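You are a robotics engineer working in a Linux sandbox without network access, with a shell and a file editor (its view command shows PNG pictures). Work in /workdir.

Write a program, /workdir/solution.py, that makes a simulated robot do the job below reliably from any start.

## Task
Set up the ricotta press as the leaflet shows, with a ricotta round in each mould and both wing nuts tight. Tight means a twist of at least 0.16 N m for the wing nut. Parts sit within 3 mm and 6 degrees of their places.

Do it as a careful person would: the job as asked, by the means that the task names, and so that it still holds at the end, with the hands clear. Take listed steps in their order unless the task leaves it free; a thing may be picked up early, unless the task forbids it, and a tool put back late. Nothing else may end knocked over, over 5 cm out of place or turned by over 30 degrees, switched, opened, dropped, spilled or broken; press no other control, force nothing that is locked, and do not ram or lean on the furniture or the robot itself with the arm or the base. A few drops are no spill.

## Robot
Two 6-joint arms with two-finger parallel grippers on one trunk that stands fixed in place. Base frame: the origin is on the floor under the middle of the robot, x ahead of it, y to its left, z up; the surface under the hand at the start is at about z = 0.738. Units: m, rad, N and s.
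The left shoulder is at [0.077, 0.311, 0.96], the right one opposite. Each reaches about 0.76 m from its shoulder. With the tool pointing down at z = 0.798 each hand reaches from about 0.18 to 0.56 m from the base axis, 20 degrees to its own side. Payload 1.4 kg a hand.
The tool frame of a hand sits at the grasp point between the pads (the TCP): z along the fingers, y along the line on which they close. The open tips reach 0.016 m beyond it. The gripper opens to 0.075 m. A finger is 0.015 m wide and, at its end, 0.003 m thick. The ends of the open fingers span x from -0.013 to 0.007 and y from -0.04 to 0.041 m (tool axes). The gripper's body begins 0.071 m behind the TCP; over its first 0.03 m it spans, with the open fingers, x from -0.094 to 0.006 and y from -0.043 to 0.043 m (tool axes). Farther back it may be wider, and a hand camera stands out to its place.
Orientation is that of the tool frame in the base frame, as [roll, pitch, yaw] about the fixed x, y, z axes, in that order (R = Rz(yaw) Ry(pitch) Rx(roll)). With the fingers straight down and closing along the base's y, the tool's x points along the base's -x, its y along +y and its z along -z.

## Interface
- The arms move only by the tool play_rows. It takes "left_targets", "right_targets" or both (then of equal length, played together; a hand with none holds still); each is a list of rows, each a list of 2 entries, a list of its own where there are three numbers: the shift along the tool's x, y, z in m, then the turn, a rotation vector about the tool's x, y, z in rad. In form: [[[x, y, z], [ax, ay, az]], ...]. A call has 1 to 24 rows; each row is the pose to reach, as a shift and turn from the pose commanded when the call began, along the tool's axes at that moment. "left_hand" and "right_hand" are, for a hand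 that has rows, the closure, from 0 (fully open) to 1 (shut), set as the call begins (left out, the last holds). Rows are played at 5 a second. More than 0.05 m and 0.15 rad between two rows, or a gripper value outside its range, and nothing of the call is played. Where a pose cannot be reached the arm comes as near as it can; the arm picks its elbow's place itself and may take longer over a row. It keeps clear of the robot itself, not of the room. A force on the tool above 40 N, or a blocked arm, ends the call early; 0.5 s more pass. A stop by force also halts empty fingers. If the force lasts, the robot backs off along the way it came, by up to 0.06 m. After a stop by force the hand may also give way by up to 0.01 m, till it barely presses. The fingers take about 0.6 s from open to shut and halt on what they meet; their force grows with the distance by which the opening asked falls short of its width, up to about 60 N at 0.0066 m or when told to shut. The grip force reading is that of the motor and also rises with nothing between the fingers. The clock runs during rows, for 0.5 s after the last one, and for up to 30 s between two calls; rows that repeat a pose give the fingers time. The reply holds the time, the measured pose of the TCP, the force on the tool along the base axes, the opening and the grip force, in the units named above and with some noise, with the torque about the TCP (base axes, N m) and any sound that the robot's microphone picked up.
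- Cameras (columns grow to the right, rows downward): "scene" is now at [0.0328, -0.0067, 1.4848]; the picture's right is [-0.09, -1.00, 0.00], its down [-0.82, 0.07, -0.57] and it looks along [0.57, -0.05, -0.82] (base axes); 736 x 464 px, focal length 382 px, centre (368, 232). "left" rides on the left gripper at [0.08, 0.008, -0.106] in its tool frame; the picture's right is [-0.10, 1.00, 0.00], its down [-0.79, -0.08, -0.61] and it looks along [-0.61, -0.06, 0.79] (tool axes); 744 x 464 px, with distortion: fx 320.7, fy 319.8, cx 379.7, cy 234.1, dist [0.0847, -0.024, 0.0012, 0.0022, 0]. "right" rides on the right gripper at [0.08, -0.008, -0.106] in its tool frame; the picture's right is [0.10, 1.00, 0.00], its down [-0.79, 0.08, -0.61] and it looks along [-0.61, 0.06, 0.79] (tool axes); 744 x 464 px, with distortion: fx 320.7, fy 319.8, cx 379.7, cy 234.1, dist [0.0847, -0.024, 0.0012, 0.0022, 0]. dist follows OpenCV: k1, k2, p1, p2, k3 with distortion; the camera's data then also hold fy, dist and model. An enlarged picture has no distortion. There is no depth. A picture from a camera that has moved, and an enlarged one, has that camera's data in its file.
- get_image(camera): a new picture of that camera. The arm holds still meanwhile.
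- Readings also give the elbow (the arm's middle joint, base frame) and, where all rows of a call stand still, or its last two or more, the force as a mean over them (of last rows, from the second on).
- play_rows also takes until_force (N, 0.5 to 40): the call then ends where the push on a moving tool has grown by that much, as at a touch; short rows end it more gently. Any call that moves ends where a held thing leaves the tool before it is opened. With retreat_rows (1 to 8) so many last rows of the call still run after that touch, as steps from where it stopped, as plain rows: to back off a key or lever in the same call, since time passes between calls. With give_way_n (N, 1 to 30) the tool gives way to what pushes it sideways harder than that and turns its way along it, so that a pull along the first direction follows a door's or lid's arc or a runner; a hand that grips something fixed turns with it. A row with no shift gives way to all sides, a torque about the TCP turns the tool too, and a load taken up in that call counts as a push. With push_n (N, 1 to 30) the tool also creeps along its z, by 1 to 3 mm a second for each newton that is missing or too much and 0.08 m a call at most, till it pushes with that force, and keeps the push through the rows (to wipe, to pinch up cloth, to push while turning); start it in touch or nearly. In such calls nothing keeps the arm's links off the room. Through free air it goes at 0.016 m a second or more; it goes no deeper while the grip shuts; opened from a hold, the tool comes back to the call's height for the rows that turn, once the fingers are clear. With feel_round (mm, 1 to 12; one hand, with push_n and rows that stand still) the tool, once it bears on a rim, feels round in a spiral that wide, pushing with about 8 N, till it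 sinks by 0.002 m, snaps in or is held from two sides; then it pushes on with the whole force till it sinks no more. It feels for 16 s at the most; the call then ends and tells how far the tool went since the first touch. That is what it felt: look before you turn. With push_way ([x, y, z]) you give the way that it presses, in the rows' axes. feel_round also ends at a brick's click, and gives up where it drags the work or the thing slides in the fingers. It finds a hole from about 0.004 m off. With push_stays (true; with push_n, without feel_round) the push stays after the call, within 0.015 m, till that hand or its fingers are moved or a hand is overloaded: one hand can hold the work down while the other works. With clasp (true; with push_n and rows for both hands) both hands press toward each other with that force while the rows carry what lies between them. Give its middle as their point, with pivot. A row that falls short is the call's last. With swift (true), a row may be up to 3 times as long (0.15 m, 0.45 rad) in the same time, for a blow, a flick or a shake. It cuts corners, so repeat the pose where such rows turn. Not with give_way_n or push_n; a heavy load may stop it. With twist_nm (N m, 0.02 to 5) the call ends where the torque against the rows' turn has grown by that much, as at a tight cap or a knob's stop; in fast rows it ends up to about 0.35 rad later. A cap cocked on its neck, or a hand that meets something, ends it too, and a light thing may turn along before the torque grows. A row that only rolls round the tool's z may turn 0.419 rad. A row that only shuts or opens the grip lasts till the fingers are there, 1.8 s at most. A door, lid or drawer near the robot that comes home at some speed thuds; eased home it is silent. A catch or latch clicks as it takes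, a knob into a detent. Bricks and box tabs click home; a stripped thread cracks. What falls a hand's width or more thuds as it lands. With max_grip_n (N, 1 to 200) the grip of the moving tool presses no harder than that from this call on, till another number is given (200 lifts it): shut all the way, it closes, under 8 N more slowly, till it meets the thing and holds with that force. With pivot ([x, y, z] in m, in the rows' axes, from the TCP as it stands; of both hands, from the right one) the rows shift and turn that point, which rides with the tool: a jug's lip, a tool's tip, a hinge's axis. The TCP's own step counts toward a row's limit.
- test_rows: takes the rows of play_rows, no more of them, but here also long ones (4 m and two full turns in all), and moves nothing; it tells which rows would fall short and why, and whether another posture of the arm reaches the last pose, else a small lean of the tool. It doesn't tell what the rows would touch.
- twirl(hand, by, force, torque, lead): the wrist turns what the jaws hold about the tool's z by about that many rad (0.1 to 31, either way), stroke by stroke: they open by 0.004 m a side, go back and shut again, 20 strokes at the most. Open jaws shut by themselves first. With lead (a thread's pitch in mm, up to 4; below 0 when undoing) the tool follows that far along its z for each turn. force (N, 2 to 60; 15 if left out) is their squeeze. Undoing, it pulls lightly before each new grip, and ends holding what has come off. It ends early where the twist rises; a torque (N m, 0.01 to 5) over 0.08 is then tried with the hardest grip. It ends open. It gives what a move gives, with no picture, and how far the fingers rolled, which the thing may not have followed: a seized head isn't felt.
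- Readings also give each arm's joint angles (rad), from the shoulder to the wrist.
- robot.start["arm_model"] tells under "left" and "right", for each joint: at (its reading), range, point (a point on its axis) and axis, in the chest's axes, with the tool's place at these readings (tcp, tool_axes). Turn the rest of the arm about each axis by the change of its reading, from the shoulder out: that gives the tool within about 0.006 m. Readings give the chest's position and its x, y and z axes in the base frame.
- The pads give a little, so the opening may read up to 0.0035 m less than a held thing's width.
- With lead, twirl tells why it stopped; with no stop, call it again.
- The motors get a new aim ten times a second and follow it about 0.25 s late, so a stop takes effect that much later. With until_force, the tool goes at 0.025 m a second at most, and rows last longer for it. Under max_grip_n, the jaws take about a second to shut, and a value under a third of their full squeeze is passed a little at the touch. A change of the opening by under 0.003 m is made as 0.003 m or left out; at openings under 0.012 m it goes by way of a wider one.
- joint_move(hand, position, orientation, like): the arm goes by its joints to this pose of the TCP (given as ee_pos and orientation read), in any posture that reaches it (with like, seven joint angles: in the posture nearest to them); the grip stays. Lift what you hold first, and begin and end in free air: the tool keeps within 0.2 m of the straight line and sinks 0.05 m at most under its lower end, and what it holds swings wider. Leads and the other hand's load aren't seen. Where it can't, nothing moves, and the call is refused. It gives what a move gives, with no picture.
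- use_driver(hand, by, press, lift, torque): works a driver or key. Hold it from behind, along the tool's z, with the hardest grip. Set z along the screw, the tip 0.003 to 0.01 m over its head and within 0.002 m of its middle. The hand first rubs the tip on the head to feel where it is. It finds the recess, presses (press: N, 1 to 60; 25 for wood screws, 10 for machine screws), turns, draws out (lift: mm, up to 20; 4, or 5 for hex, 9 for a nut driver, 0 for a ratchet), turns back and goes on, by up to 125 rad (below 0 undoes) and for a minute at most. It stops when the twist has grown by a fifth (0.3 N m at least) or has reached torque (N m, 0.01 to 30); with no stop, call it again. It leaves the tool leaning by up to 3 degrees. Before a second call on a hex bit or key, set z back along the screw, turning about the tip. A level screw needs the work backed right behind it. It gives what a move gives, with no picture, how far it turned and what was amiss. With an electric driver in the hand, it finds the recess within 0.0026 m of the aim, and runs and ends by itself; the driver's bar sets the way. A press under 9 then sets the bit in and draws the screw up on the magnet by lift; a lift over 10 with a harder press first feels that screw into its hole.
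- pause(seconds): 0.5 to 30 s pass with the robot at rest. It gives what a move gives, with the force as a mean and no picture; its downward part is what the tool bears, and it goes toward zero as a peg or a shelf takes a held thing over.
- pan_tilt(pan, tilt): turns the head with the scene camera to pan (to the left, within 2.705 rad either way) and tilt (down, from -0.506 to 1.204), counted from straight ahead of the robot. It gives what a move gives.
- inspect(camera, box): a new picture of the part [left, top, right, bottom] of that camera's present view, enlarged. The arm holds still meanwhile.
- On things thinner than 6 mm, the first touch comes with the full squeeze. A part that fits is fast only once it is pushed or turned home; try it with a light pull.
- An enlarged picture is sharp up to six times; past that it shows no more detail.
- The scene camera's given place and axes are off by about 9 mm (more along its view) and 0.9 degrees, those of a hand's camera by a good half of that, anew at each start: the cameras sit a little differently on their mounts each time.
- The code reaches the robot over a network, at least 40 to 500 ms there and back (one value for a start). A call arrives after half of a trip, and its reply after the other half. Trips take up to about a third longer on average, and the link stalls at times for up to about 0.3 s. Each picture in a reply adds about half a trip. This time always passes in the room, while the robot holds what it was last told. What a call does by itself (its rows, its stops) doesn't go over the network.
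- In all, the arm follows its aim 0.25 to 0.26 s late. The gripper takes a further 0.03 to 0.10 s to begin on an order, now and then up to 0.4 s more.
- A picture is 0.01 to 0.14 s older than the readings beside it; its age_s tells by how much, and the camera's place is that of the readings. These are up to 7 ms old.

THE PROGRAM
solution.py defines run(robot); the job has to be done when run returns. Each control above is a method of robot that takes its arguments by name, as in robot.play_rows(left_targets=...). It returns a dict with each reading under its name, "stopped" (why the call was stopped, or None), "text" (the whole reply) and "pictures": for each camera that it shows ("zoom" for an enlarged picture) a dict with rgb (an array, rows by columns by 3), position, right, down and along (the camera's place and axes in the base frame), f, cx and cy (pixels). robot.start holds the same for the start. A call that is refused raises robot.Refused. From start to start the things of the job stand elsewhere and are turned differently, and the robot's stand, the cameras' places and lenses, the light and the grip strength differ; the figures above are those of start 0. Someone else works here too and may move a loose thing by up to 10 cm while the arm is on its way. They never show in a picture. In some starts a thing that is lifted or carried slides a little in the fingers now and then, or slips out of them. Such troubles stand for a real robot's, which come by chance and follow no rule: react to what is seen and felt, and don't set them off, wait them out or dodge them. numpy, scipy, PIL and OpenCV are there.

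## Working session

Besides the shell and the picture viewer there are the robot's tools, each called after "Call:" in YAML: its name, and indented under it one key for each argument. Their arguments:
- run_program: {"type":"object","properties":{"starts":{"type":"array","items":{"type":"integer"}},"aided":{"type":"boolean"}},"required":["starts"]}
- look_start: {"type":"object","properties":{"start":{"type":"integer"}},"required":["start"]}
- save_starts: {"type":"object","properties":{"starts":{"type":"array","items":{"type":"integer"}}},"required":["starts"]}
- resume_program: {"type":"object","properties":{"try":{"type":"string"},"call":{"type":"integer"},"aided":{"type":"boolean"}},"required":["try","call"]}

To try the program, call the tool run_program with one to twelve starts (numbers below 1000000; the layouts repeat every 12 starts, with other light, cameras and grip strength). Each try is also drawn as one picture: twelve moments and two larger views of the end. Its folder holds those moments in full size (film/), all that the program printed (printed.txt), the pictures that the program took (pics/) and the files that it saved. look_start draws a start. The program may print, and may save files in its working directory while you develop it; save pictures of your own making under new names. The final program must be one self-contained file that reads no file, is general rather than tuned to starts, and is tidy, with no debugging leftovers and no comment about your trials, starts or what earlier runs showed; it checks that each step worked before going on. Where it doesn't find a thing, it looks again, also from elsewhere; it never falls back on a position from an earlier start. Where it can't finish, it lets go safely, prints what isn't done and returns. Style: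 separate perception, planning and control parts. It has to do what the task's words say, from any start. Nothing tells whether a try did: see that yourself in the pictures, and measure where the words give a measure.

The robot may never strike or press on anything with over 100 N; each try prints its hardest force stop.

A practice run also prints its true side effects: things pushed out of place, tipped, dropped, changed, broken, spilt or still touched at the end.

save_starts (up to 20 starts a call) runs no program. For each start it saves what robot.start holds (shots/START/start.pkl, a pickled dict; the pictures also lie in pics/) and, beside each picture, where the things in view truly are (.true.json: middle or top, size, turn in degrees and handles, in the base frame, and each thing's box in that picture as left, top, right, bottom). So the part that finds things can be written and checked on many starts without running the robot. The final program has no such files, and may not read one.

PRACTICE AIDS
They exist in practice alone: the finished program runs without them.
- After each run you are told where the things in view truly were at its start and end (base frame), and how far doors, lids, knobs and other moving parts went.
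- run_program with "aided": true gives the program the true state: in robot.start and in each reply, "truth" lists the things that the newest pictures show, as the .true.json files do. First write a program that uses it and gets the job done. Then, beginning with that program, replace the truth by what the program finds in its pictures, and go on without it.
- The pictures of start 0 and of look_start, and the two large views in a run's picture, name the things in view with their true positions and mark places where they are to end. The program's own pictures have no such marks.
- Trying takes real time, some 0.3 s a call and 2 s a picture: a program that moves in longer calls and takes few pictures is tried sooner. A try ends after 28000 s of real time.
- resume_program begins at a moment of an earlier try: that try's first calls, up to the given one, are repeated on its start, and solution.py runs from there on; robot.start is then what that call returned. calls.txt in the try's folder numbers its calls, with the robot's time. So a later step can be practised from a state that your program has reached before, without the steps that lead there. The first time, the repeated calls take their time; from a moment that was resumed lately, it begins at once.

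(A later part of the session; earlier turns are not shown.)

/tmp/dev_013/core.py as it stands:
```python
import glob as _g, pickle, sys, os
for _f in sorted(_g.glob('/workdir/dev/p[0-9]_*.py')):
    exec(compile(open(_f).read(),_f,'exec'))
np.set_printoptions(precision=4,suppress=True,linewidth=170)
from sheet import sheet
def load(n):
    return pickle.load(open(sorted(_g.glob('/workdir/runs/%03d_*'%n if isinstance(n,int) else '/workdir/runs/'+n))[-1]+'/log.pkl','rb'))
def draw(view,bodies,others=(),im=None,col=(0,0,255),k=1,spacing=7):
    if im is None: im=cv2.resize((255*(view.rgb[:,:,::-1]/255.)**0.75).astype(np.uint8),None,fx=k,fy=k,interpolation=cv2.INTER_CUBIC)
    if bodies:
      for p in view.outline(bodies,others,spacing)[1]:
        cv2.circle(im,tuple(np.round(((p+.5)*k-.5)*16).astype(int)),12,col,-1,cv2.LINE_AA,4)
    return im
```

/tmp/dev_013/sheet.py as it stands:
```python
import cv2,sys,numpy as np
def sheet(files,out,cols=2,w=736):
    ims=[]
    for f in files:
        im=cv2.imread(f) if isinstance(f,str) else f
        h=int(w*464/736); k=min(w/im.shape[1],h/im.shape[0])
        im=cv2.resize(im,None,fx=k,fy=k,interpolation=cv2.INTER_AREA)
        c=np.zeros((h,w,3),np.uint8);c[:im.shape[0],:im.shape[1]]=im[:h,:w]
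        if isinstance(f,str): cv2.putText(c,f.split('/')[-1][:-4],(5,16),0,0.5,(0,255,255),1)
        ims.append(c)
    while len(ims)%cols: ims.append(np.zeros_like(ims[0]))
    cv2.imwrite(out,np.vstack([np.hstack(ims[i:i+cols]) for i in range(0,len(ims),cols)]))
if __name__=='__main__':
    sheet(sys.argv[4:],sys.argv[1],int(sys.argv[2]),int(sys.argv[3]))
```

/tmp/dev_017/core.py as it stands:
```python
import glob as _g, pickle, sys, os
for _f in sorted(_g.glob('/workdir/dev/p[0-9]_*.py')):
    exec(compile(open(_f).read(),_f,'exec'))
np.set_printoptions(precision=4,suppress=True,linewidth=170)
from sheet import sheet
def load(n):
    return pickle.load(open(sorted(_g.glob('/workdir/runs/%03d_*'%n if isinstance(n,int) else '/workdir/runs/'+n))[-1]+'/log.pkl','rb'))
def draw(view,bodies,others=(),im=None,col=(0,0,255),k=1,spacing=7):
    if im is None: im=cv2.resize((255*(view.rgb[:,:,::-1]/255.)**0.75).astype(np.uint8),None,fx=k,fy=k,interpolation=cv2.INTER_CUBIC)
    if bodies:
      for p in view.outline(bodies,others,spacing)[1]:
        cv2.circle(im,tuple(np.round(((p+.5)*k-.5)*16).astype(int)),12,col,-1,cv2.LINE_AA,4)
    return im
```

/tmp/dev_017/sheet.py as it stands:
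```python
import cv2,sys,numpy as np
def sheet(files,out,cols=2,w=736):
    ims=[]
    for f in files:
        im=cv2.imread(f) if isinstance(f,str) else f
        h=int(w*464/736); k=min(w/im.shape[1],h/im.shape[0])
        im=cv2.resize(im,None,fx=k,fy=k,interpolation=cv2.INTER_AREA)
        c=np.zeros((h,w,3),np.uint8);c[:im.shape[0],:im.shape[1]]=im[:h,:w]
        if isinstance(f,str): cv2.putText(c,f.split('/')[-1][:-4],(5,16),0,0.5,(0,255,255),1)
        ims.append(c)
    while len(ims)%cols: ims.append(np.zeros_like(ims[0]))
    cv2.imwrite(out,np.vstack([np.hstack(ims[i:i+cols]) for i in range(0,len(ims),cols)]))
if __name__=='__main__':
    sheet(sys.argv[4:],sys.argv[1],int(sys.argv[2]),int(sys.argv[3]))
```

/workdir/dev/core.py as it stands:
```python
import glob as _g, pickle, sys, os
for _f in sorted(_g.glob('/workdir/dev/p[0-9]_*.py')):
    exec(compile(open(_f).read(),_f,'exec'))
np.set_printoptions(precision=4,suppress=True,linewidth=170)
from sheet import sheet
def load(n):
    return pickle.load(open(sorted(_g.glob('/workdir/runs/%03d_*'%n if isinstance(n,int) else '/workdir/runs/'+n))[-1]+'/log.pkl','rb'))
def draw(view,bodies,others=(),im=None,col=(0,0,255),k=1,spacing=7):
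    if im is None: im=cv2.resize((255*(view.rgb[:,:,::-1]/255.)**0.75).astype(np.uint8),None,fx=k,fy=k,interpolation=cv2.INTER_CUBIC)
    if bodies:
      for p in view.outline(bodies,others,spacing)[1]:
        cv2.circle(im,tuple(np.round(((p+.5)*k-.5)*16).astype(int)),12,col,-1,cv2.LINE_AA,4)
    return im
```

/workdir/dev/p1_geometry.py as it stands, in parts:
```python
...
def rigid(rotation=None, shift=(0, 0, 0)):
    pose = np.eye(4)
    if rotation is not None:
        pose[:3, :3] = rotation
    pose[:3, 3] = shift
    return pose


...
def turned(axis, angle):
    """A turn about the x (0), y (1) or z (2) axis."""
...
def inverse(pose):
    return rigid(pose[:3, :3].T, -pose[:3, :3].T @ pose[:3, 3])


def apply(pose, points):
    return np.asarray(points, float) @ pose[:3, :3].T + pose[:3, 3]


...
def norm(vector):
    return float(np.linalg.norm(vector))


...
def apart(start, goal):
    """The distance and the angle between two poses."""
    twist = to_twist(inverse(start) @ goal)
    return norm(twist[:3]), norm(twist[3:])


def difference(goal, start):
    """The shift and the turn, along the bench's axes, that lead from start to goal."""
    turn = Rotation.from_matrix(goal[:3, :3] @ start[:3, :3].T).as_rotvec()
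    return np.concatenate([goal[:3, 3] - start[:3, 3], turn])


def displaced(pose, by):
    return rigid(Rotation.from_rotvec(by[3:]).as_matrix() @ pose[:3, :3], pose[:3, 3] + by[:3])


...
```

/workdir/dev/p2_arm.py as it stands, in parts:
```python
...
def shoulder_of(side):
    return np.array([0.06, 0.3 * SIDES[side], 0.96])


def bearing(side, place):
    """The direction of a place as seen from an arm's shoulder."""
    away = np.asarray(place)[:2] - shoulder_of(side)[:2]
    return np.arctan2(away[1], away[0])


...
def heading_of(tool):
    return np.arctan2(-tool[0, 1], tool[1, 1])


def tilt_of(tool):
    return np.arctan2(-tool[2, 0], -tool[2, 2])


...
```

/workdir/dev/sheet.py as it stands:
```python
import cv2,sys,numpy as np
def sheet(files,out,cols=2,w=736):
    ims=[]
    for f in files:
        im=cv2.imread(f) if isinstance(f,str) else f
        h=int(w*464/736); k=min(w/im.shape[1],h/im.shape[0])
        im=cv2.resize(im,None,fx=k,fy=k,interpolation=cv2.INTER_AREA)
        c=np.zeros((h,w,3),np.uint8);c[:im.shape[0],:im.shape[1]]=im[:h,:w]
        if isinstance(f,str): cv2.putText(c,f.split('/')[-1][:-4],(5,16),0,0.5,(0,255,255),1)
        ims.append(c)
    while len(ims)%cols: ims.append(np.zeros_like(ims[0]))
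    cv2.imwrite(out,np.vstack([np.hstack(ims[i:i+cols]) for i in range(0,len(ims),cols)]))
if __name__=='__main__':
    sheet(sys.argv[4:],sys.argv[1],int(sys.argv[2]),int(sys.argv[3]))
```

```bash
cd /workdir; cat > /tmp/errmodel.py <<'E'
import sys,glob,pickle;sys.path.insert(0,'/workdir/dev')
from core import *
def data(pat):
  out={}
  for d in sorted(glob.glob('/workdir/runs/%s_*'%pat)):
    log=pickle.load(open(d+'/log.pkl','rb'))
    for f in pickle.load(open(d+'/fits.pkl','rb')):
        if f['who']!='locate' or f['fit'].score<0.4: continue
        pose=inverse(f['fit'].motion)@f['screens'][0].pose
        i=f['n']
        while 'left_ee_pos' not in log[i][2]: i-=1
        r=log[i][2]
        side=min(SIDES,key=lambda s:norm(np.array(r[s+'_ee_pos'])-pose[:3,3]))
        rd=rigid(Rotation.from_euler('xyz',r[side+'_orientation']).as_matrix(),r[side+'_ee_pos'])
        out.setdefault((d[-3:],side),[]).append((f['n'],f['bodies'][0].kind,rd,pose,np.array(r[side+'_joint angles']),len(f['bodies'])))
  return out
if __name__=='__main__':
  D=data('017');pickle.dump(D,open('/tmp/err017.pkl','wb'))
  for key in [('108','right'),('118','left'),('114','right')]:
    print(key);last=None
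    for n,k,rd,pose,q,m in D[key][:45]:
        if last is not None and apart(last,rd)[0]<.08 and apart(last,rd)[1]<.4: continue
        last=rd
        w=apply(rd,WRIST_IN_TOOL);sw=bearing(key[1],w);A=turned(2,-sw)[:3,:3]
        off=apply(pose,WRIST_IN_TOOL)-w;rot=difference(pose,rd)[3:]
        print(n,k[:5],'sw %4.0f hd %4.0f tilt %3.0f'%(sw/DEG,heading_of(rd)/DEG,tilt_of(rd)/DEG),'off',(off*1e3).round(),'arm',(A@rot/DEG).round(1),'tool',(rd[:3,:3].T@rot/DEG).round(1),'tcp',((pose-rd)[:3,3]*1e3).round())
E
python3 /tmp/errmodel.py
```

```text
('108', 'right')
17 press sw   19 hd   19 tilt  10 off [ 12. -18.   4.] arm [ 2.6  1.6 -3.8] tool [-1.9  1.6  4.1] tcp [  5. -11.   5.]
37 press sw   34 hd   35 tilt  21 off [  8. -18.   2.] arm [ 3.   1.3 -3.2] tool [-1.8  1.4  4. ] tcp [  0. -13.   2.]
327 bar sw   -2 hd   -5 tilt   2 off [ 14. -12.  12.] arm [ 1.2  1.5 -4.3] tool [-1.   1.6  4.3] tcp [10. -5. 13.]
343 press sw   46 hd   91 tilt  -2 off [  7. -23.   9.] arm [ 2.3  0.8 -4. ] tool [-2.4 -0.9  4. ] tcp [ -3. -20.   8.]
378 space sw  -10 hd   -8 tilt  23 off [ 15. -15.  11.] arm [ 3.4  1.7 -3.4] tool [-1.9  1.5  4.5] tcp [12. -5. 11.]
391 press sw   52 hd   67 tilt  17 off [  3. -27.   6.] arm [ 3.5  0.2 -2.6] tool [-2.5 -0.5  3.5] tcp [ -5. -22.   6.]
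420 space sw  -10 hd   -9 tilt  24 off [ 19. -16.  10.] arm [ 3.6  2.7 -2.2] tool [-2.4  2.6  3.6] tcp [13. -5. 10.]
434 press sw   36 hd   33 tilt  19 off [  9. -16.   9.] arm [ 3.1  1.7 -3. ] tool [-1.9  2.1  3.7] tcp [ -1. -12.   9.]
465 nut sw   -5 hd  -87 tilt  22 off [ 17. -19.  13.] arm [ 3.2  0.5 -4.5] tool [1.8 3.  4.3] tcp [ 15. -10.  12.]
479 press sw   52 hd   53 tilt  17 off [  7. -24.   7.] arm [ 3.7  1.4 -2.7] tool [-2.8  1.3  3.6] tcp [ -4. -20.   7.]
503 nut sw  -18 hd  -96 tilt   0 off [ 20. -11.  13.] arm [ 0.7  2.4 -4.7] tool [2.2 0.9 4.7] tcp [17. -8. 14.]
516 press sw   34 hd   35 tilt  -0 off [  9. -16.   9.] arm [ 1.7  1.7 -4. ] tool [-1.8  1.9  3.9] tcp [  0. -12.  10.]
548 nut sw   39 hd  124 tilt  -1 off [ 11. -17.  10.] arm [ 1.8  2.7 -4.3] tool [-2.9 -1.4  4.3] tcp [ -1. -20.   9.]
666 nut sw   32 hd   34 tilt   3 off [ 14. -10.  12.] arm [ 0.7  4.5 -4.9] tool [-0.6  4.6  4.9] tcp [  0. -12.  15.]
('118', 'left')
40 press sw  -34 hd  -34 tilt  10 off [-25.   7.  12.] arm [-0.9 -1.9  2.6] tool [ 0.4 -1.9 -2.7] tcp [-22.   1.  12.]
65 mould sw   -3 hd   -4 tilt  39 off [-14.  18.  16.] arm [-2.3 -0.5  1.1] tool [ 1.1 -0.5 -2.3] tcp [-13.  13.  16.]
78 press sw  -47 hd  -67 tilt  36 off [-27.   7.  14.] arm [-1.5 -1.2  2.6] tool [-0.7 -1.7 -2.7] tcp [-25.   3.  16.]
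104 mould sw    9 hd    9 tilt  11 off [-14.  16.  12.] arm [-1.2 -1.6  1.2] tool [ 1.  -1.6 -1.5] tcp [-9. 13. 12.]
116 press sw  -44 hd  -73 tilt   9 off [-13.   5.  16.] arm [-2.2  1.1  2.3] tool [ 2.1 -0.1 -2.6] tcp [-20.   3.  16.]
142 round sw   -4 hd   -6 tilt  10 off [-14.   9.  15.] arm [-0.1 -0.9  2.5] tool [-0.4 -0.8 -2.5] tcp [-12.   8.  14.]
156 press sw  -51 hd  -83 tilt   9 off [-26.   8.  13.] arm [-0.8 -1.9  3.5] tool [-0.8 -2.  -3.4] tcp [-26.   2.  13.]
184 round sw   10 hd    9 tilt   5 off [-16.  16.  13.] arm [-0.8 -1.8  3.2] tool [ 0.5 -1.7 -3.3] tcp [-10.  13.  12.]
198 press sw  -43 hd  -46 tilt   3 off [-27.   6.  13.] arm [-0.  -1.9  3.2] tool [-0.2 -2.  -3.1] tcp [-24.   0.  12.]
223 follo sw   13 hd   12 tilt   9 off [-24.  22.  16.] arm [-2.5 -2.8  1.4] tool [ 2.2 -2.8 -1.8] tcp [-14.  16.  16.]
236 press sw  -51 hd  -97 tilt   9 off [-27.   5.  13.] arm [-0.1 -1.3  3. ] tool [-1.3 -1.1 -2.8] tcp [-26.   1.  12.]
263 follo sw   -6 hd   -8 tilt   3 off [-17.  13.  13.] arm [-0.6 -1.6  2.7] tool [ 0.4 -1.6 -2.8] tcp [-13.   9.  12.]
275 press sw  -42 hd  -45 tilt   4 off [-26.   6.  13.] arm [-0.3 -1.8  3.3] tool [ 0.  -1.8 -3.2] tcp [-24.   1.  12.]
880 press sw  -29 hd   52 tilt   5 off [-25.   5.  14.] arm [ 0.1 -1.8  2.5] tool [ 1.5 -0.3 -2.6] tcp [-19.   2.  14.]
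('114', 'right')
41 press sw   19 hd   19 tilt  10 off [ 8. -5.  5.] arm [ 2.2 -0.4 -0.9] tool [-2.  -0.4  1.3] tcp [7. 1. 5.]
480 bar sw   -3 hd    0 tilt   6 off [14. -9. -0.] arm [ 1.8 -0.8 -0.9] tool [-1.7 -0.9  1.1] tcp [16. -4. -1.]
493 press sw   40 hd   87 tilt   2 off [11. -8. -1.] arm [ 1.5 -0.6 -0.8] tool [-0.6 -1.5  0.8] tcp [ 9. -3. -1.]
576 space sw   -9 hd   -9 tilt  21 off [ 15. -11.  -1.] arm [ 2.5 -0.7 -0.4] tool [-2.2 -0.7  1.3] tcp [18. -4. -1.]
590 press sw   50 hd   62 tilt  16 off [14. -5. -1.] arm [ 2.2  0.7 -0.6] tool [-2.   0.2  1.2] tcp [ 8. -3. -1.]
623 space sw  -11 hd  -11 tilt   7 off [ 20. -10.  -2.] arm [ 1.9  0.2 -0.4] tool [-1.8  0.2  0.6] tcp [21. -4. -2.]
636 press sw   28 hd   25 tilt   3 off [11. -9. -0.] arm [ 1.9 -0.9 -1. ] tool [-1.9 -0.8  1.1] tcp [11. -2. -1.]
668 nut sw   -9 hd  -91 tilt  22 off [ 17. -12.   3.] arm [ 3.1 -0.5 -1.3] tool [-0.3  3.   1.5] tcp [20. -3.  2.]
681 press sw   50 hd   48 tilt  17 off [12. -9. -1.] arm [ 2.5 -0.3 -0.3] tool [-2.3 -0.2  0.9] tcp [ 7. -3. -1.]
704 nut sw  -18 hd  -92 tilt   2 off [ 18. -10.   2.] arm [ 2.  -0.2 -1.1] tool [-0.7  1.9  1.1] tcp [21. -4.  3.]
716 press sw   20 hd  -19 tilt  -1 off [12. -8.  2.] arm [ 1.6 -1.  -1.2] tool [-1.9  0.3  1.1] tcp [14. -2.  2.]
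747 nut sw   33 hd  116 tilt  -1 off [ 18. -11.   0.] arm [ 2.7  0.1 -1.2] tool [-0.5 -2.6  1.1] tcp [13. -5. -2.]
```

```bash
cd /workdir; cat > /tmp/errfit.py <<'E'
import sys,glob,pickle;sys.path.insert(0,'/workdir/dev')
from core import *
from scipy.optimize import minimize
D=pickle.load(open('/tmp/err017.pkl','rb'))
EYE=np.array([.03,0,1.48])
def H(side,rd):
    p=rd[:3,3];w=apply(rd,WRIST_IN_TOOL);A=turned(2,bearing(side,w))[:3,:3];cols=[]
    def rot(ax,c): return np.r_[np.cross(ax,p-c),ax]
    cols+=[np.r_[e,0,0,0] for e in np.eye(3)]
    cols+=[rot(a,shoulder_of(side)) for a in A.T]
    cols+=[rot(a,w) for a in A.T]
    cols+=[rot(a,w) for a in rd[:3,:3].T]
    cols+=[np.r_[p-EYE,0,0,0]]
    cols+=[rot(a,np.array([.45,0,.74])) for a in np.eye(3)]
    return np.array(cols).T
S={}
for key,L in D.items():
    seq=[]
    for n,k,rd,pose,q,m in L:
        e=difference(pose,rd)
        if seq and apart(seq[-1][0],rd)[0]<.1 and apart(seq[-1][0],rd)[1]<.4: seq[-1][3:]=[H(key[1],rd),e,rd]
        else: seq.append([rd,H(key[1],rd),e,H(key[1],rd),e,rd])
    S[key]=seq
def evaluate(sig,noise,carry,show=False):
    errs=[];old=[];nth=[]
    for key,seq in S.items():
        P=np.diag(1/sig**2);b=np.zeros(len(sig));W=np.diag(1/noise**2)
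        for i,s in enumerate(seq):
            if i:
                th=np.linalg.solve(P,b);l=seq[i-1]
                errs.append(s[2]-s[1]@th-carry*(l[4]-l[3]@th));nth.append(i)
                pose=displaced(l[5],l[4]);skew=pose[:3,:3]@l[5][:3,:3].T;off=apply(pose,WRIST_IN_TOOL)-apply(l[5],WRIST_IN_TOOL)
                if show:
                    Rr=skew@s[0][:3,:3];old.append(difference(displaced(s[0],s[2]),rigid(Rr,apply(s[0],WRIST_IN_TOOL)+off-Rr@WRIST_IN_TOOL)))
            P=P+s[3].T@W@s[3];b=b+s[3].T@W@s[4]
    errs=np.array(errs);nth=np.array(nth)
    if show:
        for name,E in (('old',np.array(old)),('new',errs),('old<=2',np.array(old)[nth<=2]),('new<=2',errs[nth<=2])):
            print(name,len(E),'xy',np.percentile(np.linalg.norm(E[:,:2],axis=1)*1e3,[50,90,99,100]).round(1),'z',np.percentile(abs(E[:,2])*1e3,[50,90,100]).round(1),'rot',np.percentile(np.linalg.norm(E[:,3:],axis=1)/DEG,[50,90,100]).round(1))
    return np.mean(np.sqrt(np.sum((errs*[1,1,1,.15,.15,.15])**2,axis=1))**1.5)
sig0=np.r_[[.01]*3,[1.5*DEG]*3,[1.5*DEG]*3,[DEG]*3,.01,[.5*DEG]*3];n0=np.r_[[.003]*3,[.8*DEG]*3]
for c in (0,1): print(c,evaluate(sig0,n0,c,True))
for c in (1,0):
    r=minimize(lambda x:1e3*evaluate(sig0*np.exp(x[:16]),n0*np.exp(np.r_[0,0,x[16],x[17],x[17],x[18]]),c)+1e-4*x@x,np.zeros(19),method='L-BFGS-B',options=dict(maxiter=25));x=r.x
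    sig=sig0*np.exp(x[:16]);n=n0*np.exp(np.r_[0,0,x[16],x[17],x[17],x[18]]);print(sig[:3]*1e3,sig[3:12]/DEG,sig[12],sig[13:]/DEG,n[:3]*1e3,n[3:]/DEG);evaluate(sig,n,c,True)
E
python3 /tmp/errfit.py
```

```text
old 228 xy [ 5.7 13.9 22.9 24.1] z [ 1.9  6.6 20.6] rot [1.6 3.2 5. ]
new 228 xy [ 3.1  8.7 13.6 16. ] z [ 2.3  6.6 15.8] rot [0.9 1.9 5. ]
old<=2 43 xy [ 6.3 11.8 16.  17.1] z [ 2.6  8.7 20.6] rot [1.5 2.4 3.7]
new<=2 43 xy [ 6.7 11.6 14.4 16. ] z [ 3.1 10.1 15.8] rot [1.2 2.1 2.5]
0 0.0005565970290064377
old 228 xy [ 5.7 13.9 22.9 24.1] z [ 1.9  6.6 20.6] rot [1.6 3.2 5. ]
new 228 xy [ 2.9  8.2 13.5 16.3] z [ 1.7  5.7 18.8] rot [1. 2. 5.]
old<=2 43 xy [ 6.3 11.8 16.  17.1] z [ 2.6  8.7 20.6] rot [1.5 2.4 3.7]
new<=2 43 xy [ 7.  12.  15.  15.9] z [ 2.5  9.3 18.8] rot [1.3 2.2 2.5]
1 0.0005340042725659617
[39.2927 50.6746 35.9171] [0.8878 0.148  0.8994 6.5251 5.9067 1.7828 0.3362 0.4333 5.6925] 0.01186787036205056 [0.5103 0.3056 0.4288] [3.     3.     2.7323] [0.919 0.919 1.154]
old 228 xy [ 5.7 13.9 22.9 24.1] z [ 1.9  6.6 20.6] rot [1.6 3.2 5. ]
new 228 xy [ 2.7  6.3 11.2 17.3] z [ 1.4  5.5 18.5] rot [1.  1.9 4. ]
old<=2 43 xy [ 6.3 11.8 16.  17.1] z [ 2.6  8.7 20.6] rot [1.5 2.4 3.7]
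new<=2 43 xy [ 5.5  9.2 11.8 12.2] z [ 2.4  9.7 18.5] rot [1.1 1.8 2.7]
[14.4077 46.1826 68.567 ] [0.6649 0.1795 0.8272 3.0786 6.6892 0.8343 0.3306 0.2859 5.8234] 0.0061350641169032405 [0.4542 0.2552 0.3505] [3.     3.     3.7797] [0.9769 0.9769 1.1697]
old 228 xy [ 5.7 13.9 22.9 24.1] z [ 1.9  6.6 20.6] rot [1.6 3.2 5. ]
new 228 xy [ 2.9  6.9 12.9 15.8] z [ 2.2  6.8 16.2] rot [0.9 1.7 3.3]
old<=2 43 xy [ 6.3 11.8 16.  17.1] z [ 2.6  8.7 20.6] rot [1.5 2.4 3.7]
new<=2 43 xy [ 4.5  9.2 12.3 13.1] z [ 2.9  9.7 16.2] rot [1.  1.8 2.7]
```

```bash
cd /workdir; sed -i '/^sig0=/,$d' /tmp/errfit.py; cat >> /tmp/errfit.py <<'E'
for piv in (-.1,-.1663,-.22):
  E=[]
  for key,seq in S.items():
    for l,s in zip(seq,seq[1:]):
        W=np.array([-.044,0,piv]);pose=displaced(l[5],l[4]);skew=pose[:3,:3]@l[5][:3,:3].T;off=apply(pose,W)-apply(l[5],W)
        A=turned(2,bearing(key[1],apply(s[0],WRIST_IN_TOOL))-bearing(key[1],apply(l[5],WRIST_IN_TOOL)))[:3,:3]
        Rr=A@skew@A.T@s[0][:3,:3];E.append(difference(displaced(s[0],s[2]),rigid(Rr,apply(s[0],W)+off-Rr@W)))
  E=np.array(E);print(piv,'xy',np.percentile(np.linalg.norm(E[:,:2],axis=1)*1e3,[50,90,99,100]).round(1),'z',np.percentile(abs(E[:,2])*1e3,[50,90,100]).round(1),'rot',np.percentile(np.linalg.norm(E[:,3:],axis=1)/DEG,[50,90,100]).round(1))
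E
python3 /tmp/errfit.py
```

```text
-0.1 xy [ 5.  10.6 16.6 18.3] z [ 1.8  6.2 20.6] rot [1.1 2.2 3.9]
-0.1663 xy [ 5.  10.6 14.6 18.9] z [ 1.9  6.4 20.7] rot [1.1 2.2 3.9]
-0.22 xy [ 5.3 10.4 14.6 19.4] z [ 1.9  6.5 20.7] rot [1.1 2.2 3.9]
```

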